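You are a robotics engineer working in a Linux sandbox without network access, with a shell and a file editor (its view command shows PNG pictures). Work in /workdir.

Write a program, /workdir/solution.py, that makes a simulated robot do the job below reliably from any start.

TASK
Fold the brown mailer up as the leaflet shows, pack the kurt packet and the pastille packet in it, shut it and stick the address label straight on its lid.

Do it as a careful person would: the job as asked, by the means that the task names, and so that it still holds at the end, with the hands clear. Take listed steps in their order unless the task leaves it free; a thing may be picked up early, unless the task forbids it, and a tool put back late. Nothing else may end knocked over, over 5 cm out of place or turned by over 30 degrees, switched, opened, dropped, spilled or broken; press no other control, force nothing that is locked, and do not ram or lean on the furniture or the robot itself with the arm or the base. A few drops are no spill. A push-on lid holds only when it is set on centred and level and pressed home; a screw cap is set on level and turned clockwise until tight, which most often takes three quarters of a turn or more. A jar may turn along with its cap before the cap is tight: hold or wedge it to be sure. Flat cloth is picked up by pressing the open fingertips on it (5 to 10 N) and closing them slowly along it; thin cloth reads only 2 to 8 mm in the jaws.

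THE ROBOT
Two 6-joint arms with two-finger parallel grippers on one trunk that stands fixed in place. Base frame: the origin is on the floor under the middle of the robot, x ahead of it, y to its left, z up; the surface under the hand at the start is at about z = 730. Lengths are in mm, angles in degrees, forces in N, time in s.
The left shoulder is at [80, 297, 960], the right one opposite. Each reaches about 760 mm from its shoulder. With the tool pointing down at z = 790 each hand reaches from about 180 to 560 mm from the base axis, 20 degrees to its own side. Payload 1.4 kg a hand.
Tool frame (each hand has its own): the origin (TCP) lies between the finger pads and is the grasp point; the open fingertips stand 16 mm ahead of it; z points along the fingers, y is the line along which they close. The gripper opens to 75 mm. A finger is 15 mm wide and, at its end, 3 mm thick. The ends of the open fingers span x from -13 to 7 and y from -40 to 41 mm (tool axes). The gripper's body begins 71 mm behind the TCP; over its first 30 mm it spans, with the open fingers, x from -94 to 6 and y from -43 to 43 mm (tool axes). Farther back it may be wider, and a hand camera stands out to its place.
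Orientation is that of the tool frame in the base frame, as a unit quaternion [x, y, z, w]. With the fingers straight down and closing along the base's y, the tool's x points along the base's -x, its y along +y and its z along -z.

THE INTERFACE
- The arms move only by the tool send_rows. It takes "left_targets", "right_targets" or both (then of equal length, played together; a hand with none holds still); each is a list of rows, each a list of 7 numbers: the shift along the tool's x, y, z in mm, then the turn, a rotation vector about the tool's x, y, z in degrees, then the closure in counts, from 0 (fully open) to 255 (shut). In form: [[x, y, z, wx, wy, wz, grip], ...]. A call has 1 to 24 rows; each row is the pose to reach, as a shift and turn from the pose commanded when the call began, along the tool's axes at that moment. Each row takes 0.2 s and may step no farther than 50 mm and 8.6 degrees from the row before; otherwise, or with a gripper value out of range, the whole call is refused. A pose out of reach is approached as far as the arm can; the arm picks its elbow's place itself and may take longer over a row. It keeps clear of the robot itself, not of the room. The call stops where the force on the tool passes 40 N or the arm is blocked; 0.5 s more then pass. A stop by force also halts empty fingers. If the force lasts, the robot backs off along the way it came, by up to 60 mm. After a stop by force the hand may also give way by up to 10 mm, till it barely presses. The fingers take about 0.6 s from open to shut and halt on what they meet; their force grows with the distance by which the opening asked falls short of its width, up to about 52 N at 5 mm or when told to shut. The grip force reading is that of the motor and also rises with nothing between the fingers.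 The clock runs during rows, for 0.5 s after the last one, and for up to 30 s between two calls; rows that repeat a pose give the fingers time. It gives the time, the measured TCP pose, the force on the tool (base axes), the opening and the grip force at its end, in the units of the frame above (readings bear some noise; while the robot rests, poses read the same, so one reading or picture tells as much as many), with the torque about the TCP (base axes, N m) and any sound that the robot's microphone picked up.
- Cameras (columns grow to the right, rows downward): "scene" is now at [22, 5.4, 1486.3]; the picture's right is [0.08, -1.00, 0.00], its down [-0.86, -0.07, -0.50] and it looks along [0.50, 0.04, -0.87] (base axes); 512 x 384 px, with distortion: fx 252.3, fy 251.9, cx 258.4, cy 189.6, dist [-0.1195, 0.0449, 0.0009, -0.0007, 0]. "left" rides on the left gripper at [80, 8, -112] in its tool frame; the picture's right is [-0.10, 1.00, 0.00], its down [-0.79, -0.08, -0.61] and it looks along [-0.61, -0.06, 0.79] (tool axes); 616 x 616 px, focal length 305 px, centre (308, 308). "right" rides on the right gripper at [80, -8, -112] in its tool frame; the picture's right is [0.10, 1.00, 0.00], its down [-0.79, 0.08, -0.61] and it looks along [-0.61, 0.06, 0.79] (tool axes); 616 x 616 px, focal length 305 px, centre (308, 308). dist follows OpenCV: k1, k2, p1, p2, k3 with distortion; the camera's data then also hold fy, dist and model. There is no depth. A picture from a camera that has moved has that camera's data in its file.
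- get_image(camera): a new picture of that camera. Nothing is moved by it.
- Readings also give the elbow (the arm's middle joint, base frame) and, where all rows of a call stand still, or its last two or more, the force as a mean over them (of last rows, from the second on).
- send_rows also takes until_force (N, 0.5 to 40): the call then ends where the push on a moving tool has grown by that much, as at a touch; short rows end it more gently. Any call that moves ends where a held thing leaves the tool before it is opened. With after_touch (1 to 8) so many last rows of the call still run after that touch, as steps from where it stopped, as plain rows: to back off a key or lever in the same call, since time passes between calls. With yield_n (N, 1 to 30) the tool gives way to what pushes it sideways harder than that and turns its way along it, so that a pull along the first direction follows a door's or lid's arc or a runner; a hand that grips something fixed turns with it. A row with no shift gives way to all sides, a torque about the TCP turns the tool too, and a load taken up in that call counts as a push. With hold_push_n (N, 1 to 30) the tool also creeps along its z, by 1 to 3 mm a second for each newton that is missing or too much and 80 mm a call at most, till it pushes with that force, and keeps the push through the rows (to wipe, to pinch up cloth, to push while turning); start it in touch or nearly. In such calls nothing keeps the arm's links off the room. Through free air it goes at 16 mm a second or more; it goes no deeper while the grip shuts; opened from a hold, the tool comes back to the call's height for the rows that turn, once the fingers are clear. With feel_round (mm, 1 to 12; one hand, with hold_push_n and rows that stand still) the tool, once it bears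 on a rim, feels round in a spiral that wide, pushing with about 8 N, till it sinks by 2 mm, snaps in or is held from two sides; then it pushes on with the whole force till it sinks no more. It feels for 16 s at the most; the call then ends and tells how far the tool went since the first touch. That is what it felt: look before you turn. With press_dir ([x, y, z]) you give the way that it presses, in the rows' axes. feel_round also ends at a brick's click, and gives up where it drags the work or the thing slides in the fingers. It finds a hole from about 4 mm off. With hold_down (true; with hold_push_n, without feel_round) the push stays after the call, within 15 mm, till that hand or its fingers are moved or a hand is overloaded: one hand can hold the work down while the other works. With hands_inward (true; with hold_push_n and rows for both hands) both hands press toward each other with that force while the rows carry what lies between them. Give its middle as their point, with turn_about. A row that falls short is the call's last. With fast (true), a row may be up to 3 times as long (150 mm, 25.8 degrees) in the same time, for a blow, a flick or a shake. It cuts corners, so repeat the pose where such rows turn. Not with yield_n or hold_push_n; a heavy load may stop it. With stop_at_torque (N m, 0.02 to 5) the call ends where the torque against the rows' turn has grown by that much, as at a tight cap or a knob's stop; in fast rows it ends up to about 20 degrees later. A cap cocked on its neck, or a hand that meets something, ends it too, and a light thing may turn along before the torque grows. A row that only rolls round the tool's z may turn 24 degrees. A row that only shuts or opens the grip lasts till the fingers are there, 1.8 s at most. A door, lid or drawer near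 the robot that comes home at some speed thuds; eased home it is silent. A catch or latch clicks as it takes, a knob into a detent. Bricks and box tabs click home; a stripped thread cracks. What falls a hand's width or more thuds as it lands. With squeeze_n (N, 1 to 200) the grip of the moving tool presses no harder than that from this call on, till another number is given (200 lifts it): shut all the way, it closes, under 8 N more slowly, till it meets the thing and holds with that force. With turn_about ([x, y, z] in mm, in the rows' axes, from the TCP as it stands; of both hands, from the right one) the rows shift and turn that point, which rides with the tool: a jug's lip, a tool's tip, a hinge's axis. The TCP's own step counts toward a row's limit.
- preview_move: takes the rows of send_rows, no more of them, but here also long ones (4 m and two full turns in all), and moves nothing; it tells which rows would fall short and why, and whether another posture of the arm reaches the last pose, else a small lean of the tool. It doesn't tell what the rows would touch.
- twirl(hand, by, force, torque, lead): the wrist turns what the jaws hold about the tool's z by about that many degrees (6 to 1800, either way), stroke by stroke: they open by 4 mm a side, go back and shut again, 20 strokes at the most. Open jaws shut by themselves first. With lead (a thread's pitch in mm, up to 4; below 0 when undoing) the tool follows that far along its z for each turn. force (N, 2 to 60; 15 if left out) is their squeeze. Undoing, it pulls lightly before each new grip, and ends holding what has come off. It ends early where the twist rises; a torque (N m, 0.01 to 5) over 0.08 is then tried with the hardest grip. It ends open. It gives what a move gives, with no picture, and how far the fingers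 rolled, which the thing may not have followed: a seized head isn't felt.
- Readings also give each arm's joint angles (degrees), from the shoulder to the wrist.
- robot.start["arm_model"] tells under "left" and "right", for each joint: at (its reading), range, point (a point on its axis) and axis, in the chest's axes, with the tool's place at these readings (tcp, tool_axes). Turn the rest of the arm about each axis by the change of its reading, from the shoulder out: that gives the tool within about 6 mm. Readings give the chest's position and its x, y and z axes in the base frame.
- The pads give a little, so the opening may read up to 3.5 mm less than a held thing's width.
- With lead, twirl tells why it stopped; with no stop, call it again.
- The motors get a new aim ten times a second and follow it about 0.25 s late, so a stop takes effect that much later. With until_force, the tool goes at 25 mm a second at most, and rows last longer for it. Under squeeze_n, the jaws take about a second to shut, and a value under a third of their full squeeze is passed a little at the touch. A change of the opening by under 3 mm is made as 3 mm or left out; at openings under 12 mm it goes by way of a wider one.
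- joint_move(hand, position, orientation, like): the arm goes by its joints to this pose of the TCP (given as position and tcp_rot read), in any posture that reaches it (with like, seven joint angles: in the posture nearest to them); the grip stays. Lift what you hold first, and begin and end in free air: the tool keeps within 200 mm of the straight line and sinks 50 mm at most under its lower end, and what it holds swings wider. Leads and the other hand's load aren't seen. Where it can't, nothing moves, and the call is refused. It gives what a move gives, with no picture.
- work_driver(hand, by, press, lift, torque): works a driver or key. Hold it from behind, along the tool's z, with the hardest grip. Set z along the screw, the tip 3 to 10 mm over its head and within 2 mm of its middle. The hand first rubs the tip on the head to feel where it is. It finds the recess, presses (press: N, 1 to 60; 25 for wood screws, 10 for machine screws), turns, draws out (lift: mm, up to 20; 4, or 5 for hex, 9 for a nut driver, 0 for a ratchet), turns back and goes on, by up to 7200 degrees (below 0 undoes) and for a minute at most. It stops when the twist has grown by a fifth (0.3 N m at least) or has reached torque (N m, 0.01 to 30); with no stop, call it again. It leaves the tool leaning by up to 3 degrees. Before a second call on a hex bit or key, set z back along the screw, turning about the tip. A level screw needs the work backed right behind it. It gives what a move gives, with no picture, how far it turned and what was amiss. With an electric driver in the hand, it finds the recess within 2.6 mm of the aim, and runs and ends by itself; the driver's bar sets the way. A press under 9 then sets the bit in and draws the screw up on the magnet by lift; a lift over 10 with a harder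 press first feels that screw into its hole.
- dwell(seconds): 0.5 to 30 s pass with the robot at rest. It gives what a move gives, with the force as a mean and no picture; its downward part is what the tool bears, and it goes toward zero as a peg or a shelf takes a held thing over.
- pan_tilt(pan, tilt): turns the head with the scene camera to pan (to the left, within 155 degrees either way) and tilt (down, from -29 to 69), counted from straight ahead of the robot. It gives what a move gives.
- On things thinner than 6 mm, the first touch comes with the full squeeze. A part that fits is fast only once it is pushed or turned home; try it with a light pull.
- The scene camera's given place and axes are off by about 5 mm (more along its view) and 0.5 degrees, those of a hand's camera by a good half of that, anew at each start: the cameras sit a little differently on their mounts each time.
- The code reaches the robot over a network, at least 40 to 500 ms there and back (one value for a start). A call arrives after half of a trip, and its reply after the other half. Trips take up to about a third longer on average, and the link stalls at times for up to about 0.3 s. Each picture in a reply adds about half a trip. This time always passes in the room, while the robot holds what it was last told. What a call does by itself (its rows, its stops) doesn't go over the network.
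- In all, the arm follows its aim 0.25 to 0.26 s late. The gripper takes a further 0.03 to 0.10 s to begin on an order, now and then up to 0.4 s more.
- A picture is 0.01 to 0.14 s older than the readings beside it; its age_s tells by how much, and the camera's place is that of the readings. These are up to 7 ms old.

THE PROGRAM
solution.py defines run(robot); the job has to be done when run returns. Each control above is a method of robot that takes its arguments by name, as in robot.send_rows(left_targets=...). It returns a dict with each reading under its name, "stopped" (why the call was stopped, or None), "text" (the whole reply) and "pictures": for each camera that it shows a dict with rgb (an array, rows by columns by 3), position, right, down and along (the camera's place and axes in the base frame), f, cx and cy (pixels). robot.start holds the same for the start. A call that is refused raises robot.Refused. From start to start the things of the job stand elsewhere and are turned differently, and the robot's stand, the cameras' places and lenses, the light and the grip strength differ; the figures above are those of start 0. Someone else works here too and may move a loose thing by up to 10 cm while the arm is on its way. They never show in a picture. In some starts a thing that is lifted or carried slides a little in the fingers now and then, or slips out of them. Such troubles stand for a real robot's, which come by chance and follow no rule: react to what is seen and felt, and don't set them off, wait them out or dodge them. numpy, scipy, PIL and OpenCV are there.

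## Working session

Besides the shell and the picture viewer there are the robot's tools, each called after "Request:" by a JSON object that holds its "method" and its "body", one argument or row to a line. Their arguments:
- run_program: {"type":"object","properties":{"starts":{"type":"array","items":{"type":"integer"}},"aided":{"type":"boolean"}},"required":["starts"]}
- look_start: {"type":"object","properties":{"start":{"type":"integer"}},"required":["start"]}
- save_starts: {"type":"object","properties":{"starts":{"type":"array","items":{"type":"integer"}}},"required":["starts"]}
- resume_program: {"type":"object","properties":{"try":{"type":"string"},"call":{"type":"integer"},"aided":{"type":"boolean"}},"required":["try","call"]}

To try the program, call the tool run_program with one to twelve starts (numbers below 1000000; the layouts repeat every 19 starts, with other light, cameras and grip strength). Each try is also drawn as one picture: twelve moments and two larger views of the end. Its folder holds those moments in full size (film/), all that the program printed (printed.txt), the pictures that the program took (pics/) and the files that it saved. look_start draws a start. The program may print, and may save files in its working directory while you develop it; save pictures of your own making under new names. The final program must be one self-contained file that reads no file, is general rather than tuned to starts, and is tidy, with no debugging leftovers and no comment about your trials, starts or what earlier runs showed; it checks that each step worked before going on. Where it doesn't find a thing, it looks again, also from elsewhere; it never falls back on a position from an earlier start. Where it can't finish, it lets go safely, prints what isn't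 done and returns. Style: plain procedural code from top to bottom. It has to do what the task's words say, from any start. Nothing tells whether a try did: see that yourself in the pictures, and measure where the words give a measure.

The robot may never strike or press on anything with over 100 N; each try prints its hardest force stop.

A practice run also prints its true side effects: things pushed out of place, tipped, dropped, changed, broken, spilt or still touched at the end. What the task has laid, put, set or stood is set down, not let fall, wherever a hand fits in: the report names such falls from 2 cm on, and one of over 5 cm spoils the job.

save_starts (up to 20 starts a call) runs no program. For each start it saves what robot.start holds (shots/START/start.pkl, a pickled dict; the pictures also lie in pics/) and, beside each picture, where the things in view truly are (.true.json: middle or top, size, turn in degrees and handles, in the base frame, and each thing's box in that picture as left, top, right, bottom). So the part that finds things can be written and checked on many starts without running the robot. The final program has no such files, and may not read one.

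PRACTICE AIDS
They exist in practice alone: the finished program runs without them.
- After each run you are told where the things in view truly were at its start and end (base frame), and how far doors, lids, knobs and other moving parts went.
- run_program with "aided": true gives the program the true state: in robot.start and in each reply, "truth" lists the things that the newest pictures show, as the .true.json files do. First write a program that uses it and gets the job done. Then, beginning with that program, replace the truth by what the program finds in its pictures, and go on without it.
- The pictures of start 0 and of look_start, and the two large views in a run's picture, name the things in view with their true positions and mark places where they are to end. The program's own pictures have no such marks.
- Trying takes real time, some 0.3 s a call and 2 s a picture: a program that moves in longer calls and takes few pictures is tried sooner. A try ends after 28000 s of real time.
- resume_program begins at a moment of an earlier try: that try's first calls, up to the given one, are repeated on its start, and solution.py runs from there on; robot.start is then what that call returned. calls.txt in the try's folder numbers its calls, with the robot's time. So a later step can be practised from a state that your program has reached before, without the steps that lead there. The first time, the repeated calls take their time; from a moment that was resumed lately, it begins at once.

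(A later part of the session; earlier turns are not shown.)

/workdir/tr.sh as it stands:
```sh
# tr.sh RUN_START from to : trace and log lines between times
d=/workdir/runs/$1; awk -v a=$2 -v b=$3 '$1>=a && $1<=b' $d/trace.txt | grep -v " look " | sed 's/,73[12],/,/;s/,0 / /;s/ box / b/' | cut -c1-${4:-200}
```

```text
truly, at the start (base frame, mm): brown mailer middle [418.0, 52.0, 731.0], turned -132.0 degrees; kurt packet middle [549.0, 519.0, 740.0], turned 119.0 degrees; brown mailer inside top [421.0, 50.0, 733.0], turned -132.0 degrees; pastille packet middle [305.0, 373.0, 739.0], turned 162.0 degrees; address label middle [431.0, -371.0, 805.0], turned -67.0 degrees; brown mailer right wall top middle [309.0, -71.0, 731.0], turned to 0.0 degrees (shut 90.0, open 0.0); brown mailer right front ear middle [265.0, 22.0, 731.0], turned to -0.0 degrees (shut 90.0, open 0.0); brown mailer right outer wall middle [332.0, -45.0, 731.0], turned to 0.0 degrees (shut 90.0, open 0.0); brown mailer right inner wall middle [286.0, -97.0, 731.0], turned to 0.0 degrees (shut 90.0, open 0.0); brown mailer right back ear middle [406.0, -103.0, 731.0], turned to 0.0 degrees (shut 90.0, open 0.0); brown mailer front wall middle [347.0, 115.0, 731.0], turned to 0.0 degrees (shut 90.0, open 0.0); brown mailer left front ear middle [429.0, 207.0, 731.0], turned to -0.0 degrees (shut 90.0, open 0.0); brown mailer back wall middle [490.0, -11.0, 731.0], turned to -0.0 degrees (shut 90.0, open 0.0); brown mailer right lid wing middle [487.0, -157.0, 731.0], turned to 0.0 degrees (shut 90.0, open 0.0); brown mailer left outer wall middle [504.0, 150.0, 731.0], turned to 0.0 degrees (shut 90.0, open 0.0); brown mailer left wall top middle [527.0, 176.0, 731.0], turned to 0.0 degrees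 (shut 90.0, open 0.0)
truly, at the end (base frame, mm): brown mailer middle [448.0, 48.0, 732.0], turned -87.0 degrees; kurt packet middle [456.0, 78.0, 743.0], turned 86.0 degrees; brown mailer inside top [452.0, 48.0, 733.0], turned -87.0 degrees; pastille packet middle [458.0, 12.0, 742.0], turned 89.0 degrees; address label middle [431.0, -371.0, 805.0], turned -67.0 degrees; brown mailer left lid wing middle [469.0, 151.0, 849.0], turned to 51.9 degrees (shut 90.0, open 0.0); brown mailer right lid wing middle [478.0, -52.0, 849.0], turned to 51.7 degrees (shut 90.0, open 0.0); brown mailer left wall top middle [444.0, 143.0, 794.0], turned to 94.9 degrees (shut 90.0, open 0.0); brown mailer right wall top middle [452.0, -47.0, 794.0], turned to 94.9 degrees (shut 90.0, open 0.0); brown mailer right front ear middle [417.0, -49.0, 761.0], turned to 89.6 degrees (shut 90.0, open 0.0); brown mailer left outer wall middle [444.0, 146.0, 763.0], turned to 89.6 degrees (shut 90.0, open 0.0); brown mailer right outer wall middle [453.0, -50.0, 763.0], turned to 89.6 degrees (shut 90.0, open 0.0); brown mailer left inner wall middle [444.0, 139.0, 763.0], turned to 84.4 degrees (shut 90.0, open 0.0); brown mailer right inner wall middle [452.0, -44.0, 763.0], turned to 85.5 degrees (shut 90.0, open 0.0); brown mailer tuck flap middle [446.0, 48.0, 921.0], turned to 53.7 degrees (shut 90.0, open 0.0); brown mailer lid middle [492.0, 50.0, 854.0], turned to 17.6 degrees (shut 90.0, open 0.0)
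truly, parts that move: brown mailer right wall top turns from 90 (shut) to 0 (open) degrees: 0 at the start, 0 to 99.5 on the way, 94.9 at the end; brown mailer right front ear turns from 90 (shut) to 0 (open) degrees: -0 at the start, -1.3 to 90 on the way, 89.6 at the end; brown mailer right outer wall turns from 90 (shut) to 0 (open) degrees: 0 at the start, -0.3 to 90.4 on the way, 89.6 at the end; brown mailer right inner wall turns from 90 (shut) to 0 (open) degrees: 0 at the start, 0 to 109.5 on the way, 85.5 at the end; brown mailer right back ear turns from 90 (shut) to 0 (open) degrees: 0 at the start, 0 to 92.9 on the way, 89.6 at the end; brown mailer front wall turns from 90 (shut) to 0 (open) degrees: 0 at the start, 0 to 94.4 on the way, 90.5 at the end; brown mailer left front ear turns from 90 (shut) to 0 (open) degrees: -0 at the start, -1.3 to 90 on the way, 89.6 at the end; brown mailer back wall turns from 90 (shut) to 0 (open) degrees: -0 at the start, -0 to 91.2 on the way, 89.7 at the end

start 286: the program ran to its end; ended at 719 s after 385 calls; force stops 1, the hardest at 40 N; side effects: none; picture: runs/075_start286/film.png
truly, at the start (base frame, mm): brown mailer middle [367.0, 29.0, 731.0], turned -131.0 degrees; kurt packet middle [306.0, 308.0, 740.0], turned -124.0 degrees; brown mailer inside top [370.0, 26.0, 733.0], turned -131.0 degrees; pastille packet middle [486.0, 340.0, 739.0], turned -49.0 degrees; address label middle [361.0, -331.0, 805.0], turned -74.0 degrees; brown mailer left front ear middle [377.0, 184.0, 731.0], turned to -0.0 degrees (shut 90.0, open 0.0); brown mailer front wall middle [296.0, 91.0, 731.0], turned to 0.0 degrees (shut 90.0, open 0.0); brown mailer left outer wall middle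 [453.0, 127.0, 731.0], turned to 0.0 degrees (shut 90.0, open 0.0); brown mailer left wall top middle [476.0, 153.0, 731.0], turned to 0.0 degrees (shut 90.0, open 0.0); brown mailer right outer wall middle [282.0, -69.0, 731.0], turned to 0.0 degrees (shut 90.0, open 0.0); brown mailer right wall top middle [259.0, -96.0, 731.0], turned to 0.0 degrees (shut 90.0, open 0.0); brown mailer left inner wall middle [498.0, 179.0, 731.0], turned to 0.0 degrees (shut 90.0, open 0.0); brown mailer right inner wall middle [237.0, -122.0, 731.0], turned to 0.0 degrees (shut 90.0, open 0.0); brown mailer right front ear middle [215.0, -3.0, 731.0], turned to -0.0 degrees (shut 90.0, open 0.0); brown mailer right back ear middle [358.0, -126.0, 731.0], turned to 0.0 degrees (shut 90.0, open 0.0); brown mailer left back ear middle [520.0, 60.0, 731.0], turned to 0.0 degrees (shut 90.0, open 0.0)
truly, at the end (base frame, mm): brown mailer middle [429.0, 49.0, 731.0], turned -84.0 degrees; address label middle [361.0, -332.0, 805.0], turned -74.0 degrees; brown mailer lid middle [432.0, 50.0, 813.0], turned to 71.4 degrees (shut 90.0, open 0.0); brown mailer tuck flap middle [347.0, 40.0, 821.0], turned to 38.9 degrees (shut 90.0, open 0.0); brown mailer left wall top middle [418.0, 144.0, 794.0], turned to 91.8 degrees (shut 90.0, open 0.0); brown mailer left lid wing middle [414.0, 136.0, 791.0], turned to 88.6 degrees (shut 90.0, open 0.0); brown mailer left outer wall middle [418.0, 147.0, 763.0], turned to 89.6 degrees (shut 90.0, open 0.0); brown mailer front wall middle [366.0, 42.0, 763.0], turned to 91.1 degrees (shut 90.0, open 0.0); brown mailer right wall top middle [439.0, -45.0, 794.0], turned to 91.5 degrees (shut 90.0, open 0.0); brown mailer back wall middle [491.0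, 56.0, 763.0], turned to 91.2 degrees (shut 90.0, open 0.0); brown mailer right outer wall middle [439.0, -49.0, 763.0], turned to 89.6 degrees (shut 90.0, open 0.0); leaflet middle [678.0, 497.0, 863.0], turned -86.0 degrees; label feeder middle [392.0, -323.0, 767.0], turned -74.0 degrees
truly, parts that move: brown mailer left front ear turns from 90 (shut) to 0 (open) degrees: -0 at the start, -1.3 to 90 on the way, 89.6 at the end; brown mailer front wall turns from 90 (shut) to 0 (open) degrees: 0 at the start, 0 to 94.1 on the way, 91.1 at the end; brown mailer left outer wall turns from 90 (shut) to 0 (open) degrees: 0 at the start, -0.3 to 90.4 on the way, 89.6 at the end; brown mailer left wall top turns from 90 (shut) to 0 (open) degrees: 0 at the start, 0 to 95.3 on the way, 91.8 at the end; brown mailer right outer wall turns from 90 (shut) to 0 (open) degrees: 0 at the start, -0.1 to 90.4 on the way, 89.6 at the end; brown mailer right wall top turns from 90 (shut) to 0 (open) degrees: 0 at the start, 0 to 99.5 on the way, 91.5 at the end; brown mailer left inner wall turns from 90 (shut) to 0 (open) degrees: 0 at the start, 0 to 108.7 on the way, 87.4 at the end; brown mailer right inner wall turns from 90 (shut) to 0 (open) degrees: 0 at the start, 0 to 108 on the way, 87.6 at the end

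start 287: the program ran to its end; ended at 699 s after 400 calls; force stops 0; side effects: none; picture: runs/075_start287/film.png
truly, at the start (base frame, mm): brown mailer middle [423.0, -63.0, 731.0], turned -121.0 degrees; kurt packet middle [258.0, 208.0, 740.0], turned -116.0 degrees; brown mailer inside top [427.0, -65.0, 733.0], turned -121.0 degrees; pastille packet middle [389.0, 219.0, 739.0], turned 174.0 degrees; address label middle [325.0, -392.0, 805.0], turned -61.0 degrees; brown mailer right outer wall middle [356.0, -174.0, 731.0], turned to 0.0 degrees (shut 90.0, open 0.0); brown mailer right wall top middle [338.0, -204.0, 731.0], turned to 0.0 degrees (shut 90.0, open 0.0); brown mailer right inner wall middle [320.0, -233.0, 731.0], turned to 0.0 degrees (shut 90.0, open 0.0); brown mailer right front ear middle [279.0, -120.0, 731.0], turned to -0.0 degrees (shut 90.0, open 0.0); brown mailer right back ear middle [440.0, -217.0, 731.0], turned to 0.0 degrees (shut 90.0, open 0.0); brown mailer left front ear middle [407.0, 92.0, 731.0], turned to -0.0 degrees (shut 90.0, open 0.0); brown mailer front wall middle [342.0, -14.0, 731.0], turned to 0.0 degrees (shut 90.0, open 0.0); brown mailer back wall middle [505.0, -112.0, 731.0], turned to -0.0 degrees (shut 90.0, open 0.0); label feeder middle [354.0, -376.0, 767.0], turned -61.0 degrees; brown mailer left outer wall middle [490.0, 48.0, 731.0], turned to 0.0 degrees (shut 90.0, open 0.0); brown mailer right lid wing middle [529.0, -256.0, 731.0], turned to 0.0 degrees (shut 90.0, open 0.0)
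truly, at the end (base frame, mm): address label middle [475.0, 43.0, 794.0], turned -91.0 degrees; label feeder middle [354.0, -376.0, 767.0], turned -61.0 degrees
truly, parts that move: brown mailer right outer wall turns from 90 (shut) to 0 (open) degrees: 0 at the start, -0.1 to 90.4 on the way, 89.6 at the end; brown mailer right wall top turns from 90 (shut) to 0 (open) degrees: 0 at the start, 0 to 99.6 on the way, 92 at the end; brown mailer right inner wall turns from 90 (shut) to 0 (open) degrees: 0 at the start, 0 to 109.8 on the way, 87.4 at the end; brown mailer right front ear turns from 90 (shut) to 0 (open) degrees: -0 at the start, -1.3 to 90 on the way, 89.6 at the end; brown mailer right back ear turns from 90 (shut) to 0 (open) degrees: 0 at the start, 0 to 91.8 on the way, 89.6 at the end; brown mailer left front ear turns from 90 (shut) to 0 (open) degrees: -0 at the start, -1.3 to 90 on the way, 89.6 at the end; brown mailer front wall turns from 90 (shut) to 0 (open) degrees: 0 at the start, 0 to 93.3 on the way, 89.4 at the end; brown mailer back wall turns from 90 (shut) to 0 (open) degrees: -0 at the start, -0 to 91.2 on the way, 90.6 at the end

start 288: the program ran to its end; ended at 659 s after 392 calls; force stops 1, the hardest at 40 N; side effects: none; picture: runs/075_start288/film.png
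truly, at the start (base frame, mm): brown mailer middle [503.0, -78.0, 731.0], turned 48.0 degrees; kurt packet middle [394.0, 370.0, 740.0], turned 1.0 degrees; brown mailer inside top [500.0, -76.0, 733.0], turned 48.0 degrees; pastille packet middle [515.0, 479.0, 739.0], turned -69.0 degrees; address label middle [405.0, -359.0, 805.0], turned -104.0 degrees; brown mailer left back ear middle [350.0, -106.0, 731.0], turned to 0.0 degrees (shut 90.0, open 0.0); brown mailer left lid wing middle [288.0, -31.0, 731.0], turned to 0.0 degrees (shut 90.0, open 0.0); brown mailer left wall top middle [392.0, -200.0, 731.0], turned to 0.0 degrees (shut 90.0, open 0.0); brown mailer left outer wall middle [415.0, -174.0, 731.0], turned to 0.0 degrees (shut 90.0, open 0.0); brown mailer left inner wall middle [369.0, -225.0, 731.0], turned to 0.0 degrees (shut 90.0, open 0.0); brown mailer tuck flap middle [297.0, 110.0, 731.0], turned to -0.0 degrees (shut 90.0, open 0.0); brown mailer back wall middle [433.0, -14.0, 731.0], turned to -0.0 degrees (shut 90.0, open 0.0); brown mailer lid middle [364.0, 50.0, 731.0], turned to -0.0 degrees (shut 90.0, open 0.0); brown mailer right lid wing middle [437.0, 132.0, 731.0], turned to 0.0 degrees (shut 90.0, open 0.0); brown mailer left front ear middle [489.0, -233.0, 731.0], turned to -0.0 degrees (shut 90.0, open 0.0); label feeder middle [437.0, -367.0, 767.0], turned -104.0 degrees
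truly, at the end (base frame, mm): address label middle [463.0, 42.0, 794.0], turned -90.0 degrees; label feeder middle [437.0, -367.0, 767.0], turned -104.0 degrees
truly, parts that move: brown mailer left back ear turns from 90 (shut) to 0 (open) degrees: 0 at the start, 0 to 90 on the way, 89.6 at the end; brown mailer left lid wing turns from 90 (shut) to 0 (open) degrees: 0 at the start, -0.8 to 93.6 on the way, 89 at the end; brown mailer left wall top turns from 90 (shut) to 0 (open) degrees: 0 at the start, -0.3 to 99.7 on the way, 92.7 at the end; brown mailer left outer wall turns from 90 (shut) to 0 (open) degrees: 0 at the start, -1.2 to 90.4 on the way, 89.6 at the end; brown mailer left inner wall turns from 90 (shut) to 0 (open) degrees: 0 at the start, -0.2 to 104 on the way, 86.7 at the end; brown mailer tuck flap turns from 90 (shut) to 0 (open) degrees: -0 at the start, -2.2 to 101.4 on the way, 88.3 at the end; brown mailer back wall turns from 90 (shut) to 0 (open) degrees: -0 at the start, -0 to 91.2 on the way, 90.9 at the end; brown mailer lid turns from 90 (shut) to 0 (open) degrees: -0 at the start, -0.7 to 91.2 on the way, 91.2 at the end

start 290: the program ran to its end; ended at 806 s after 409 calls; force stops 1, the hardest at 40 N; side effects: none; picture: runs/075_start290/film.png
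truly, at the start (base frame, mm): brown mailer middle [429.0, 91.0, 731.0], turned -55.0 degrees; kurt packet middle [376.0, 366.0, 740.0], turned 24.0 degrees; brown mailer inside top [432.0, 94.0, 733.0], turned -55.0 degrees; pastille packet middle [571.0, 498.0, 739.0], turned 169.0 degrees; address label middle [495.0, -280.0, 805.0], turned -128.0 degrees; brown mailer front wall middle [351.0, 37.0, 731.0], turned to 0.0 degrees (shut 90.0, open 0.0); brown mailer left front ear middle [280.0, 138.0, 731.0], turned to -0.0 degrees (shut 90.0, open 0.0); brown mailer right front ear middle [423.0, -64.0, 731.0], turned to -0.0 degrees (shut 90.0, open 0.0); brown mailer left inner wall middle [314.0, 254.0, 731.0], turned to 0.0 degrees (shut 90.0, open 0.0); brown mailer left wall top middle [334.0, 226.0, 731.0], turned to 0.0 degrees (shut 90.0, open 0.0); brown mailer left outer wall middle [354.0, 198.0, 731.0], turned to 0.0 degrees (shut 90.0, open 0.0); brown mailer right outer wall middle [503.0, -15.0, 731.0], turned to 0.0 degrees (shut 90.0, open 0.0); brown mailer left back ear middle [434.0, 247.0, 731.0], turned to 0.0 degrees (shut 90.0, open 0.0); brown mailer right wall top middle [524.0, -43.0, 731.0], turned to 0.0 degrees (shut 90.0, open 0.0); brown mailer right inner wall middle [543.0, -71.0, 731.0], turned to 0.0 degrees (shut 90.0, open 0.0); brown mailer back wall middle [507.0, 147.0, 731.0], turned to -0.0 degrees (shut 90.0, open 0.0)
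truly, at the end (base frame, mm): address label middle [465.0, 43.0, 794.0], turned -91.0 degrees
truly, parts that move: brown mailer front wall turns from 90 (shut) to 0 (open) degrees: 0 at the start, 0 to 93.6 on the way, 89.3 at the end; brown mailer left front ear turns from 90 (shut) to 0 (open) degrees: -0 at the start, -1.3 to 89.9 on the way, 89.6 at the end; brown mailer right front ear turns from 90 (shut) to 0 (open) degrees: -0 at the start, -1.3 to 90 on the way, 89.6 at the end; brown mailer left inner wall turns from 90 (shut) to 0 (open) degrees: 0 at the start, 0 to 110.4 on the way, 87.6 at the end; brown mailer left wall top turns from 90 (shut) to 0 (open) degrees: 0 at the start, 0 to 94.8 on the way, 91.8 at the end; brown mailer left outer wall turns from 90 (shut) to 0 (open) degrees: 0 at the start, -0.3 to 90.3 on the way, 89.6 at the end; brown mailer right outer wall turns from 90 (shut) to 0 (open) degrees: 0 at the start, 0 to 90.4 on the way, 89.6 at the end; brown mailer left back ear turns from 90 (shut) to 0 (open) degrees: 0 at the start, 0 to 89.9 on the way, 89.6 at the end

start 295: the program ran to its end; ended at 744 s after 459 calls; force stops 3, the hardest at 43 N; side effects: none; picture: runs/075_start295/film.png
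truly, at the start (base frame, mm): brown mailer middle [356.0, 103.0, 731.0], turned -91.0 degrees; kurt packet middle [402.0, 444.0, 740.0], turned -34.0 degrees; brown mailer inside top [360.0, 103.0, 733.0], turned -91.0 degrees; pastille packet middle [514.0, 293.0, 739.0], turned 78.0 degrees; address label middle [439.0, -247.0, 805.0], turned -73.0 degrees; brown mailer right front ear middle [259.0, -19.0, 731.0], turned to -0.0 degrees (shut 90.0, open 0.0); brown mailer right outer wall middle [353.0, -27.0, 731.0], turned to 0.0 degrees (shut 90.0, open 0.0); brown mailer right wall top middle [352.0, -62.0, 731.0], turned to 0.0 degrees (shut 90.0, open 0.0); brown mailer front wall middle [260.0, 105.0, 731.0], turned to 0.0 degrees (shut 90.0, open 0.0); brown mailer right inner wall middle [351.0, -96.0, 731.0], turned to 0.0 degrees (shut 90.0, open 0.0); brown mailer right back ear middle [447.0, -23.0, 731.0], turned to 0.0 degrees (shut 90.0, open 0.0); brown mailer back wall middle [451.0, 101.0, 731.0], turned to -0.0 degrees (shut 90.0, open 0.0); brown mailer left front ear middle [264.0, 228.0, 731.0], turned to -0.0 degrees (shut 90.0, open 0.0); brown mailer left outer wall middle [359.0, 233.0, 731.0], turned to 0.0 degrees (shut 90.0, open 0.0); brown mailer right lid wing middle [544.0, -12.0, 731.0], turned to 0.0 degrees (shut 90.0, open 0.0); label feeder middle [470.0, -237.0, 767.0], turned -73.0 degrees
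truly, at the end (base frame, mm): brown mailer middle [437.0, 186.0, 731.0], turned -89.0 degrees; kurt packet middle [390.0, 508.0, 740.0], turned -65.0 degrees; brown mailer inside top [441.0, 186.0, 733.0], turned -89.0 degrees; pastille packet middle [508.0, 493.0, 739.0], turned 90.0 degrees; brown mailer right lid wing middle [510.0, 77.0, 858.0], turned to 0.1 degrees (shut 90.0, open 0.0); brown mailer left wall top middle [435.0, 281.0, 795.0], turned to 88.1 degrees (shut 90.0, open 0.0); brown mailer left lid wing middle [505.0, 298.0, 858.0], turned to 0.2 degrees (shut 90.0, open 0.0); brown mailer right inner wall middle [441.0, 23.0, 773.0], turned to 1.6 degrees (shut 90.0, open 0.0); brown mailer right front ear middle [397.0, 71.0, 762.0], turned to 47.5 degrees (shut 90.0, open 0.0); brown mailer left front ear middle [400.0, 281.0, 762.0], turned to 89.6 degrees (shut 90.0, open 0.0); brown mailer right back ear middle [479.0, 80.0, 763.0], turned to 64.8 degrees (shut 90.0, open 0.0); brown mailer left outer wall middle [435.0, 285.0, 763.0], turned to 89.6 degrees (shut 90.0, open 0.0); brown mailer left inner wall middle [435.0, 278.0, 764.0], turned to 91.2 degrees (shut 90.0, open 0.0); brown mailer left back ear middle [472.0, 282.0, 763.0], turned to 89.5 degrees (shut 90.0, open 0.0); brown mailer right outer wall middle [440.0, 56.0, 733.0], turned to 3.2 degrees (shut 90.0, open 0.0); brown mailer right wall top middle [441.0, 25.0, 739.0], turned to 82.6 degrees (shut 90.0, open 0.0)
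truly, parts that move: brown mailer right front ear turns from 90 (shut) to 0 (open) degrees: -0 at the start, -1.3 to 96.3 on the way, 47.5 at the end; brown mailer right outer wall turns from 90 (shut) to 0 (open) degrees: 0 at the start, -7.8 to 41.3 on the way, 3.2 at the end; brown mailer right wall top turns from 90 (shut) to 0 (open) degrees: 0 at the start, -0.1 to 155.7 on the way, 82.6 at the end; brown mailer front wall turns from 90 (shut) to 0 (open) degrees: 0 at the start, 0 to 94.1 on the way, 90.7 at the end; brown mailer right inner wall turns from 90 (shut) to 0 (open) degrees: 0 at the start, -2.9 to 6.7 on the way, 1.6 at the end; brown mailer right back ear turns from 90 (shut) to 0 (open) degrees: 0 at the start, 0 to 96.2 on the way, 64.8 at the end; brown mailer back wall turns from 90 (shut) to 0 (open) degrees: -0 at the start, -0 to 90.1 on the way, 87.2 at the end; brown mailer left front ear turns from 90 (shut) to 0 (open) degrees: -0 at the start, -1.3 to 90 on the way, 89.6 at the end
```

```bash
cd /workdir; for s in 279 280 281 282 284 285 286 287 288 290; do echo "== $s"; sed -n '/CHECKPOINT pack/,/CHECKPOINT shut/p' runs/075_start$s/log.txt | grep "LOOK\|most\|GAVE\|TEXT\| done " | sed 's/ box \[.*off/ off/; s/ dq.*//; s/share //; s/ x [0-9]*([0-9]*) y [-0-9]*([-0-9]*) yaw [-0-9]*([-0-9]*)//' | cut -c1-130 | head -9; done
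```

```text
== 279
  most 54 72
  LOOK 21 t554 0.94 left wing 83(88) right wing 79(87) lid 45(42) tuck 14(16)
  LOOK 22 t566 0.94 lid 44(42)
     done t577.5 B91.1 lid47.7 tuck49.2 wL87.9 wR87.9 off[-3  3  5] rot[2 1 0] f[  7 -10   0] w0.0/0.0 g39
  LOOK 23 t581 0.90 lid 50(48) tuck 47(49)
  TEXT 593.4 ['stopped in row 1 (right hand): the held thing left the tool; the commanded pose is now the measured one']
     done t597.2 B91.2 lid78.0 tuck54.8 wL88.7 wR88.7 off[-1 -3 -5] rot[0 0 0] f[-2  3  0] w61.9/62.0 g0
  LOOK 24 t601 0.88 lid 66(65) tuck 52(52)
     done t614.6 B91.2 lid78.5 tuck52.3 wL88.7 wR88.7 off[-1 -3 -5] rot[0 0 0] f[-4  4  0] w62.4/62.0 g1
== 280
  most 48 72
  LOOK 22 t627 0.94 left wing 83(88) right wing 80(88) lid 48(46) tuck 13(13)
  LOOK 23 t640 0.93 lid 48(45)
     done t652.0 B91.0 lid45.7 tuck52.5 wL87.8 wR87.8 off[-4  5  6] rot[2 1 0] f[  5 -10  -1] w0.0/0.0 g38
  LOOK 24 t656 0.87 lid 48(46) tuck 50(49)
  TEXT 667.6 ['stopped in row 10 (right hand): the held thing left the tool; the commanded pose is now the measured one']
     done t671.5 B91.2 lid78.7 tuck55.4 wL88.7 wR88.7 off[ 1 -1 -5] rot[0 0 0] f[-2  4 -1] w62.2/62.0 g1
  LOOK 25 t675 0.87 lid 64(62) tuck 51(53)
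     done t688.0 B91.2 lid79.1 tuck54.6 wL88.8 wR88.8 off[ 0 -2 -5] rot[0 0 0] f[-4  6 -1] w62.2/62.0 g1
== 281
  most 54 76
  LOOK 22 t510 0.91 left wing 81(88) right wing 80(88) lid 50(47) tuck 14(15)
  LOOK 23 t522 0.95 lid 49(47)
     done t531.2 B91.1 lid48.8 tuck47.0 wL88.0 wR88.0 off[-3  3  4] rot[1 1 0] f[  6 -10  -1] w0.0/0.0 g36
  LOOK 24 t534 0.91 lid 51(48) tuck 45(47)
  TEXT 544.8 ['stopped in row 6 (right hand): the held thing left the tool; the commanded pose is now the measured one']
     done t549.0 B91.2 lid78.4 tuck99.3 wL88.7 wR88.7 off[-1  0 -6] rot[0 0 0] f[-3  3 -1] w62.6/62.0 g1
  LOOK 25 t552 0.92 lid 80(78) tuck 95(99)
  LOOK 26 t564 0.96 lid 108(91) tuck 71(89)
== 282
  most 60 76
  LOOK 21 t559 0.94 left wing 85(88) right wing 85(88) lid 47(44) tuck 18(20)
  LOOK 22 t571 0.95 lid 46(44)
     done t582.0 B91.1 lid47.9 tuck48.4 wL87.9 wR87.9 off[-1  1  2] rot[1 0 0] f[  8 -11  -1] w0.0/0.0 g44
  LOOK 23 t586 0.85 lid 49(48) tuck 48(48)
     done t598.3 B91.2 lid79.3 tuck52.7 wL88.8 wR88.8 off[ 0 -2 -6] rot[0 0 0] f[-2  2  0] w62.2/62.0 g1
  LOOK 24 t602 0.89 lid 65(63) tuck 51(51)
     done t613.4 B91.2 lid79.1 tuck50.9 wL88.8 wR88.8 off[ 1 -2 -7] rot[0 0 0] f[-1  3  0] w61.7/62.0 g1
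  LOOK 25 t617 0.89 lid 68(66) tuck 50(51)
== 284
  most 52 70
  LOOK 25 t678 0.87 left wing 87(88) right wing 77(88) lid 47(44) tuck 9(12)
  LOOK 26 t692 0.94 lid 45(44)
     done t704.7 B91.0 lid52.7 tuck43.7 wL88.1 wR88.1 off[-3  3  4] rot[1 1 0] f[  7 -11  -1] w0.0/0.0 g43
  LOOK 27 t708 0.88 lid 54(53) tuck 42(44)
  TEXT 720.1 ['stopped in row 10 (right hand): the held thing left the tool; the commanded pose is now the measured one']
     done t723.9 B91.2 lid79.7 tuck48.8 wL88.8 wR87.0 off[-1  0 -4] rot[0 0 0] f[-2  3  0] w61.8/62.0 g1
  LOOK 28 t728 0.88 lid 65(63) tuck 47(49)
  LOOK 29 t742 0.94 lid 65(63)
== 285
  most 54 78
  LOOK 21 t527 0.96 left wing 80(88) right wing 79(88) lid 50(47) tuck 13(16)
  LOOK 22 t539 0.94 lid 49(47)
     done t549.9 B90.8 lid44.6 tuck51.1 wL87.7 wR87.7 off[-2  4  3] rot[1 1 0] f[  6 -10  -1] w0.0/0.0 g40
  LOOK 23 t553 0.92 lid 46(45) tuck 47(49)
     done t568.6 B91.2 lid78.8 tuck53.0 wL88.7 wR88.7 off[-1 -3 -6] rot[0 0 0] f[-2  3 -1] w61.8/62.0 g1
  LOOK 24 t572 0.89 lid 66(65) tuck 51(52)
     done t586.0 B91.2 lid78.7 tuck52.1 wL88.7 wR88.7 off[-1 -4 -5] rot[0 0 0] f[-1  3 -1] w62.4/62.0 g1
  LOOK 25 t589 0.88 lid 80(78) tuck 51(52)
== 286
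  most 48 62
  LOOK 22 t562 0.95 left wing 87(88) right wing 78(88) lid 48(45) tuck 9(10)
  LOOK 23 t574 0.91 lid 47(45)
     done t584.8 B91.1 lid48.3 tuck47.5 wL88.0 wR88.0 off[-2  6  4] rot[2 1 0] f[ 6 -9 -1] w0.0/0.0 g40
  LOOK 24 t588 0.90 lid 50(48) tuck 46(47)
     done t600.8 B91.2 lid78.9 tuck52.1 wL88.7 wR88.7 off[ 2 -2 -6] rot[ 0 -1  0] f[-3  4 -1] w61.9/62.0 g1
  LOOK 25 t604 0.90 lid 65(63) tuck 48(50)
     done t615.7 B91.2 lid79.6 tuck50.6 wL88.8 wR88.8 off[-1 -2 -7] rot[0 0 0] f[-2  2 -1] w61.9/62.0 g1
  LOOK 26 t619 0.89 lid 68(66) tuck 48(50)
== 287
  most 46 64
  LOOK 24 t566 0.97 left wing 85(88) right wing 80(88) lid 48(44) tuck 10(11)
  LOOK 25 t578 0.96 lid 47(44)
     done t587.5 B90.9 lid49.5 tuck45.8 wL88.0 wR88.0 off[-3  6  7] rot[2 1 0] f[ 5 -9  0] w0.0/0.0 g40
  LOOK 26 t591 0.88 lid 51(49) tuck 43(46)
  TEXT 602.8 ['stopped in row 5 (right hand): the held thing left the tool; the commanded pose is now the measured one']
     done t605.8 B91.0 lid79.2 tuck98.8 wL88.7 wR88.7 off[-2  1 -7] rot[0 0 0] f[-2  4 -1] w61.9/62.0 g1
  LOOK 27 t609 0.93 lid 80(79) tuck 96(99)
  LOOK 28 t621 0.95 lid 108(91) tuck 71(89)
== 288
  most 52 74
  LOOK 24 t531 0.95 left wing 84(88) right wing 78(88) lid 48(46) tuck 16(16)
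  LOOK 25 t542 0.96 lid 48(45)
     done t552.2 B91.1 lid44.1 tuck52.6 wL87.7 wR87.7 off[-4  4  5] rot[2 1 0] f[  6 -10  -1] w0.0/0.0 g37
  LOOK 26 t555 0.86 lid 47(44) tuck 48(50)
  TEXT 566.1 ['stopped in row 18 (right hand): the held thing left the tool; the commanded pose is now the measured one']
     done t568.3 B90.9 lid77.5 tuck99.8 wL88.7 wR88.7 off[ 0  1 -5] rot[0 0 0] f[-3  4  0] w62.2/62.0 g1
  LOOK 27 t571 0.68 lid 80(78) tuck 82(100)
  LOOK 28 t583 0.88 lid 108(91) tuck 71(89)
== 290
  most 56 78
  LOOK 22 t650 0.93 left wing 81(87) right wing 85(87) lid 44(41) tuck 18(19)
  LOOK 23 t664 0.97 lid 44(41)
     done t675.4 B90.7 lid44.9 tuck52.1 wL87.7 wR87.7 off[-4  3  5] rot[2 1 0] f[  6 -10  -1] w0.0/0.0 g41
  LOOK 24 t679 0.91 lid 47(45) tuck 50(52)
  TEXT 691.8 ['stopped in row 17 (right hand): the held thing left the tool; the commanded pose is now the measured one']
     done t694.4 B91.1 lid78.6 tuck99.2 wL88.7 wR88.7 off[-1 -3 -7] rot[0 0 0] f[-1  3 -1] w62.3/62.0 g0
  LOOK 25 t698 0.88 lid 80(79) tuck 82(99)
  LOOK 26 t712 0.97 lid 95(91) tuck 82(89)
```

```bash
cd /workdir; for s in 279 281 285 287; do echo "== $s"; sed -n '/CHECKPOINT wings/,/CHECKPOINT shut/p' runs/075_start$s/log.txt | grep "^ *t[0-9]\|LOOK" | sed 's/ box \[\([0-9]*\)\. *\([0-9]*\).*\] 73\([0-9]\).0 / x\1 z\3 /; s/ dq.*//; s/share //; s/ x [0-9]*([0-9]*) y [-0-9]*([-0-9]*) yaw [-0-9]*([-0-9]*)//; s/wL.*wR[0-9.]*//; s/  */ /g' | cut -c1-150 | sed -n '2,13p'; done; for s in 251 255 259; do echo "== 074 $s"; sed -n '/CHECKPOINT wings/,/CHECKPOINT shut/p' runs/074_start$s/log.txt | grep "^ *t[0-9]\|LOOK" | sed 's/ box \[\([0-9]*\)\. *\([0-9]*\).*\] 73\([0-9]\).0 / x\1 z\3 /; s/ dq.*//; s/share //; s/ x [0-9]*([0-9]*) y [-0-9]*([-0-9]*) yaw [-0-9]*([-0-9]*)//; s/wL.*wR[0-9.]*//; s/  */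 /g' | cut -c1-150 | sed -n '2,7p'; done
```

```text
== 279
 LOOK 23 t581 0.90 lid 50(48) tuck 47(49)
 t590.1 B91.1 lid52.5 tuck93.8 x454 z1 0 r[ 3 -30 116] off[ 0 -3 -2] rot[-1 0 0] f[ 0 -4 5] w54.7/55.1 g1
 t592.0 B91.2 lid77.7 tuck80.9 x454 z1 0 r[ 5 -44 77] off[ 2 -14 -18] rot[-4 -1 1] f[-6 5 -1] w46.2/46.2 g2
 t595.3 B91.2 lid82.8 tuck77.1 x454 z1 0 r[ 6 -49 63] off[ 4 -15 -12] rot[-4 -2 1] f[ 0 -4 11] w46.4/46.2 g2
 t597.2 B91.2 lid78.0 tuck54.8 x455 z1 0 r[ 1 -19 84] off[-1 -3 -5] rot[0 0 0] f[-2 3 0] w61.9/62.0 g0
 LOOK 24 t601 0.88 lid 66(65) tuck 52(52)
 t608.9 B91.1 lid65.3 tuck58.5 x458 z1 0 r[ 3 -32 118] off[-1 -6 0] rot[-1 0 1] f[ 6 -11 3] w54.9/54.6 g1
 t610.8 B91.2 lid84.6 tuck62.4 x460 z1 0 r[ 13 -49 66] off[ 12 -19 -28] rot[-6 -2 1] f[-6 5 -1] w46.1/46.2 g0
 t612.7 B91.2 lid85.1 tuck67.5 x460 z1 0 r[ 13 -52 61] off[ 11 -18 -15] rot[-4 -4 0] f[ 0 -5 13] w45.7/46.2 g0
 t614.6 B91.2 lid78.5 tuck52.3 x462 z1 0 r[ 2 -21 84] off[-1 -3 -5] rot[0 0 0] f[-4 4 0] w62.4/62.0 g1
 LOOK 25 t618 0.92 lid 79(77) tuck 52(52)
 LOOK 26 t631 0.96 lid 79(76)
== 281
 LOOK 24 t534 0.91 lid 51(48) tuck 45(47)
 t542.5 B91.1 lid52.4 tuck93.1 x457 z1 0 r[ 6 -33 118] off[ 0 -2 0] rot[-1 0 0] f[-1 -4 5] w55.4/55.4 g0
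 t545.5 B91.1 lid62.6 tuck103.1 x457 z1 0 r[ 5 -38 97] off[-1 -5 3] rot[-1 0 0] f[-3 2 6] w46.1/46.2 g2
 t547.3 B91.2 lid77.4 tuck100.2 x457 z1 0 r[ 5 -43 74] off[ 0 -6 -2] rot[-1 -1 1] f[-1 -3 12] w45.4/46.2 g0
 t549.0 B91.2 lid78.4 tuck99.3 x456 z1 0 r[ 4 -17 83] off[-1 0 -6] rot[0 0 0] f[-3 3 -1] w62.6/62.0 g1
 LOOK 25 t552 0.92 lid 80(78) tuck 95(99)
 LOOK 26 t564 0.96 lid 108(91) tuck 71(89)
== 285
 LOOK 23 t553 0.92 lid 46(45) tuck 47(49)
 t562.5 B90.9 lid50.6 tuck93.0 x460 z1 0 r[ 1 -34 119] off[-1 -1 1] rot[0 0 0] f[-1 -2 7] w55.4/55.1 g1
 t564.9 B91.2 lid79.6 tuck75.0 x460 z1 0 r[ 5 -50 76] off[ 5 -16 -19] rot[-4 -1 1] f[-6 5 -1] w44.8/46.2 g1
 t566.8 B91.2 lid83.8 tuck74.1 x460 z1 0 r[ 6 -54 63] off[ 5 -16 -12] rot[-4 -2 1] f[ 0 -4 13] w45.4/46.2 g2
 t568.6 B91.2 lid78.8 tuck53.0 x461 z1 0 r[ 0 -24 84] off[-1 -3 -6] rot[0 0 0] f[-2 3 -1] w61.8/62.0 g1
 LOOK 24 t572 0.89 lid 66(65) tuck 51(52)
 t580.3 B91.0 lid64.3 tuck65.0 x464 z1 0 r[ 4 -38 116] off[ 1 -5 -2] rot[-1 0 0] f[ 6 -11 2] w54.8/54.7 g1
 t582.1 B91.2 lid82.2 tuck65.6 x464 z1 0 r[ 9 -53 71] off[ 8 -18 -23] rot[-5 -2 1] f[-6 5 -1] w46.2/46.2 g1
 t584.0 B91.2 lid85.1 tuck67.3 x464 z1 0 r[ 9 -57 61] off[ 8 -18 -15] rot[-4 -2 1] f[ 0 -6 12] w46.2/46.2 g0
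 t586.0 B91.2 lid78.7 tuck52.1 x465 z1 0 r[ 2 -25 85] off[-1 -4 -5] rot[0 0 0] f[-1 3 -1] w62.4/62.0 g1
 LOOK 25 t589 0.88 lid 80(78) tuck 51(52)
 LOOK 26 t602 0.78
== 287
 LOOK 26 t591 0.88 lid 51(49) tuck 43(46)
 t599.2 B91.1 lid51.4 tuck94.4 x457 z1 0 r[ 2 -32 119] off[ 1 -2 0] rot[-1 0 0] f[-1 -3 7] w55.4/55.6 g0
 t601.0 B91.1 lid62.7 tuck100.4 x457 z1 0 r[ 2 -39 97] off[ 1 -7 3] rot[-1 0 1] f[-4 2 8] w46.6/46.2 g3
 t604.0 B91.1 lid77.8 tuck100.9 x457 z1 0 r[ 2 -42 73] off[ 1 -6 -3] rot[-1 -1 0] f[ 0 -4 12] w46.6/46.2 g0
 t605.8 B91.0 lid79.2 tuck98.8 x455 z1 0 r[ -2 -14 83] off[-2 1 -7] rot[0 0 0] f[-2 4 -1] w61.9/62.0 g1
 LOOK 27 t609 0.93 lid 80(79) tuck 96(99)
 LOOK 28 t621 0.95 lid 108(91) tuck 71(89)
== 074 251
 LOOK 22 t580 0.85 lid 32(30) tuck 55(58)
 t589.6 B90.8 lid42.5 tuck99.8 x447 z1 0 r[ 5 -18 131] off[ 1 1 -1] rot[0 0 0] f[-1 -2 6] w52.8/52.9 g0
 t592.1 B91.2 lid65.7 tuck103.7 x447 z1 0 r[ 6 -33 91] off[ 2 -6 -3] rot[-1 -1 1] f[-4 2 2] w46.2/46.2 g0
 t594.1 B91.2 lid76.4 tuck100.3 x447 z1 0 r[ 5 -37 72] off[ 1 -6 -3] rot[-1 -1 0] f[ 1 -2 11] w45.2/46.2 g0
 t596.1 B91.1 lid77.2 tuck99.8 x446 z1 0 r[ 3 -11 84] off[-1 1 -5] rot[1 0 0] f[-2 4 -1] w62.2/62.0 g1
 LOOK 23 t600 0.88 lid 78(77) tuck 96(100)
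== 074 255
 LOOK 20 t565 0.91 lid 39(38) tuck 53(55)
 t574.2 B91.0 lid47.6 tuck98.8 x449 z1 0 r[ 7 -25 120] off[1 1 1] rot[ 0 0 -1] f[-1 -2 5] w54.7/54.4 g1
 t576.2 B91.1 lid62.5 tuck102.2 x449 z1 0 r[ 6 -34 97] off[ 0 -5 3] rot[-1 0 0] f[-4 2 6] w45.4/46.2 g2
 t578.1 B91.2 lid77.3 tuck100.5 x449 z1 0 r[ 7 -40 71] off[ 2 -7 -4] rot[-2 -1 0] f[ 0 -3 12] w45.0/46.2 g0
 t580.0 B91.1 lid78.5 tuck99.2 x447 z1 0 r[ 3 -16 83] off[-1 -4 -7] rot[0 0 0] f[0 4 0] w62.1/62.0 g1
 LOOK 21 t583 0.88 lid 80(78) tuck 98(99)
== 074 259
 LOOK 23 t566 0.90 lid 42(40) tuck 58(54)
 t575.1 B91.0 lid51.6 tuck97.6 x450 z1 0 r[ 0 -26 118] off[ 2 -2 1] rot[0 0 0] f[ 0 -3 7] w54.3/53.9 g1
 t578.2 B91.2 lid70.3 tuck104.0 x450 z1 0 r[ -1 -34 85] off[ 1 -7 -9] rot[-2 -1 1] f[-6 5 2] w45.8/46.2 g3
 t580.1 B91.2 lid78.3 tuck100.8 x449 z1 0 r[ -2 -37 73] off[ 2 -8 -2] rot[-2 -1 1] f[ 1 -4 15] w44.9/46.2 g0
 t581.9 B91.1 lid79.2 tuck98.8 x449 z1 0 r[ -4 -15 83] off[ 0 -4 -6] rot[0 0 0] f[-2 3 0] w61.9/62.0 g1
 LOOK 24 t585 0.88 lid 81(79) tuck 96(99)
```

```bash
cd /workdir; sh tr.sh 075_start285 586 640 170 | head -20; echo; sed -n '/CHECKPOINT sideL/,$p' runs/075_start283/log.txt | grep -v "beyond reach" | cut -c1-170 | head -40
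```

```text
586.0 backed R 2,-25,85 o-1,-4,-5 f-1,3,-1 w62 L 0,68,45 o1,1 f-1,-2,3 w0 b465,51,-83,0 lid79 tuck52
588.3 backed R 4,-4,151 o1,0,-1 f0,-1,-4 w62 L -132,84,92 o-2,2,-5 f0,0,-4 w0 b465,51,-83 lid78
594.5 slide_between L -143,-33,48 o0,0 f-2,0,4 w0 R 146,-42,44 o2,-8,-4 f-1,2,3 w0 b465,51,-83,0 
598.4 slide_between L -144,-33,51 o0,5,2 f2,-1,-5 w0 R 142,-31,48 o0,2 f-3,7,-5 w0 b449,53,-89,0 lid67 wL88 wR88
600.5 slide_between L -200,-38,152 o1,1,2 f2,-9,-1 w0 R 198,-31,151 o-1,1,1 f2,-10,-1 w0 b449,53,-89 
605.5 backed R 16,-83,125 o-1,-2 f-1,1,4 w72 L -132,86,99 o0,1,2 f0,-14,0 w0 b449,53,-89,0 
608.0 backed L -2,67,48 o-2,5,4 f0,12,-1 w0 R 4,-69,82 o-4,-2,6 f7,-7,4 w72 b458,57,-90 lid72 tuck49 wL89 wR89
609.9 backed R 2,-21,139 o-5,17,21 f7,-6,6 w57 L -1,70,47 o-2,8,2 f0,16,-1 w0 b458,57,-90 lid34 tuck101 wL86 wR85
611.8 backed R 1,-23,131 o-8,16,37 f-2,-1,10 w54 L -2,70,47 o-2,7,2 f-1,14,-1 w0 b457,58,-91 lid38 tuck108 wL87 wR87
613.7 backed R 0,-31,109 o-11,12,34 f1,-6,15 w55 L -2,76,46 o-2,14,1 f0,15,-2 w0 b458,59,735,-92,3 B89 lid56 tuck107 wL88 wR88
615.6 backed R -4,-3,127 o-16,28,38 f-5,4,7 w64 L -2,73,46 o-3,17,1 f0,9,-2 w0 b464,61,-93 B90 lid46 tuck95
617.9 backed R 2,15,158 o-4,-2,6 f2,-4,-4 w62 L -130,102,96 o1,3,-1 f1,-9 w0 b433,56,-90,0 lid29 tuck87 wL83 wR82
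622.7 backed STOP R 5,-12,214 o0,0 f0,0,0 w59 L -128,88,92 o0,0,0 f1,2,-1 w0 b432,56,-89,0 iL88 lid24 tuck56 wL79 wR78
625.0 recover L -191,93,135 o0,3,5 f4,-16,-2 w20 R 28,-13,216 o-2,-1,2 f-9,7,4 w67 b432,56,-89 
632.7 fold_wings L -118,-53,135 o0,-1,2 f1,7,-2 w50 R 120,-57,134 o0,-1,1 f-4,6,-2 w50 b432,56,-89 lid25 tuck60 wR79
635.6 fold_wings L -102,-15,122 o-5,1,-1 f-4,-5,2 w2 R 106,-10,124 o2,2,1 f6,-6,1 w1 b444,57,-91 iL87 lid24 wL72 wR70

CHECKPOINT sideL 373.6
    {feR86, F68, oR37, beR84, feL86, oL38, B43}
  ends 5 4.447016950407715
     ends l t390.7 o37.6 t0.5 i0.0 F92.1 B45.3 tab x203.4 z83.3 tip [-67 -64  40] tilt -23 w3.2 g15 boxtilt 0 z 0.0 -763 -12.0
    held t394.3 l aim[-98 -59  97] off[2 4 2] w30 box [5 4 1] -1 F92 oL38
     roll l t406.1 o90.1 t62.1 i117.5 F88.0 B88.0 tab x91.6 z4.5 tip [-101    8   11] tilt 1 w8.4 g59 boxtilt 1 z -763 -763 1.0
     eased l t407.3 o90.3 t60.3 i119.1 F89.8 B88.0 tab x91.4 z4.6 tip [-101    8   11] tilt 0 w8.8 g7 boxtilt 1 z 0.0 -763 1.0
     pressed19 l t409.7 o90.4 t60.6 i119.0 F90.0 B88.0 tab x91.6 z4.6 tip [-99 -52  69] tilt 0 w9.6 g7 boxtilt 0 z 0.0 -763 0.0
0 [-7.4, 1.6, 32.5]
     again l t412.9 o90.4 t60.2 i119.4 F88.0 B88.0 tab x91.7 z4.6 tip [-97 -50  76] tilt 2 w8.4 g59 boxtilt 0 z -763 -763 0.0
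     eased l t414.4 o90.4 t60.0 i119.5 F88.0 B88.0 tab x91.6 z4.7 tip [-97 -49  76] tilt 2 w8.8 g9 boxtilt 0 z -763 -763 0.0
     pressed19 l t416.8 o90.4 t60.1 i119.5 F88.0 B82.4 tab x91.7 z4.6 tip [-96 -53  70] tilt 2 w9.2 g11 boxtilt 1 z -763 1.0 1.0
0 [0.1, -3.6, 29.4]
     again l t420.0 o90.4 t60.1 i119.5 F88.0 B82.4 tab x91.7 z4.6 tip [-97 -49  76] tilt 3 w8.4 g59 boxtilt 0 z -763 0.0 0.0
     eased l t421.3 o90.4 t60.0 i119.5 F88.0 B82.4 tab x91.6 z4.7 tip [-96 -49  76] tilt 3 w9.2 g7 boxtilt 0 z -763 0.0 0.0
     pressed22 l t423.7 o90.4 t60.1 i119.2 F88.0 B82.4 tab x91.3 z4.6 tip [-96 -51  68] tilt 2 w9.6 g4 boxtilt 0 z -763 0.0 0.0
0 [-0.5, -3.7, 28.5]
     again l t427.0 o90.4 t60.2 i119.4 F88.0 B82.4 tab x91.7 z4.6 tip [-96 -45  76] tilt 2 w8.4 g59 boxtilt 0 z -763 0.0 0.0
     eased l t428.2 o90.4 t60.1 i119.4 F88.0 B82.4 tab x91.6 z4.6 tip [-97 -45  76] tilt 2 w9.2 g10 boxtilt 0 z -763 0.0 0.0
     pressed26 l t430.8 o90.3 t60.7 i118.9 F88.0 B82.5 tab x91.6 z4.6 tip [-95 -48  68] tilt 2 w9.2 g6 boxtilt 0 z -763 1.0 0.0
0 [4.6, -6.9, 29.6]
     again l t434.3 o90.4 t60.7 i119.0 F88.0 B82.4 tab x91.7 z4.6 tip [-96 -43  77] tilt 3 w8.4 g59 boxtilt 0 z -763 0.0 0.0
     let go l t436.7 o51.8 t33.8 i71.7 F88.0 B88.0 tab x79.3 z82.4 tip [-94 -40 148] tilt 2 w24.4 g0 boxtilt 0 z -763 -763 -7.0
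  LOOK 14 t443 share 0.77 x 437(436) y -44(-49) yaw -91(-90) left outer 52(51) left top 37(33) left inner 71(70) front 68(68) back 49(49)
  FAILED lock
  ends 5 3.93740543525098
     ends l t460.7 o44.5 t33.1 i70.7 F92.1 B49.4 tab x90.8 z85.8 tip [-68 -65  41] tilt -23 w3.2 g12 boxtilt 0 z 0.0 -763 -9.0
    held t464.4 l aim[-98 -59  97] off[2 2 1] w30 box [8 3 1] -1 F92 iL67 oL42 tL30
     roll l t475.2 o89.5 t20.7 i110.3 F88.0 B75.3 tab x48.2 z30.0 tip [-90  21  43] tilt -2 w32.4 g53 boxtilt 0 z -763 -1.0 0.0
  FAILED the left hand missed its grip
  LOOK 15 t480 share 0.77 x 418(413) y -39(-42) yaw -91(-91) left outer 50(52) left top 38(29) left inner 64(70) front 68(68) back 49(49)
  FAILED lock
  ends 5 3.481990293385479
     ends l t497.2 o45.8 t30.1 i70.9 F92.1 B77.6 tab x90.9 z88.1 tip [-67 -64  42] tilt -24 w3.2 g9 boxtilt 0 z 0.0 -1.0 -9.0
    held t500.9 l aim[-98 -59  97] off[1 2 1] w30 box [9 5 1] -1 B78 F92 iL65 oL41 tL29
     roll l t511.2 o90.4 t31.3 i64.9 F69.9 B88.0 tab x31.2 z63.2 tip [-122   10   35] tilt 9 w0.0 g44 boxtilt 0 z -2.0 -763 0.0
  FAILED the left hand missed its grip
  LOOK 16 t515 share 0.17 x 424(416) y -63(-99) yaw -103(-96) left outer 91(52) left top 83(30) left inner 93(62) front 84(68) back 71(47)
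  LOOK 17 t524 share 0.01 x 422(416) y -63(-99) yaw -96(-96) left outer 72(72) left top 84(84) left inner 91(91) front 87(87) back 71(71)
  search [477.  -86.3 136.8] 0.1618705035971223
```

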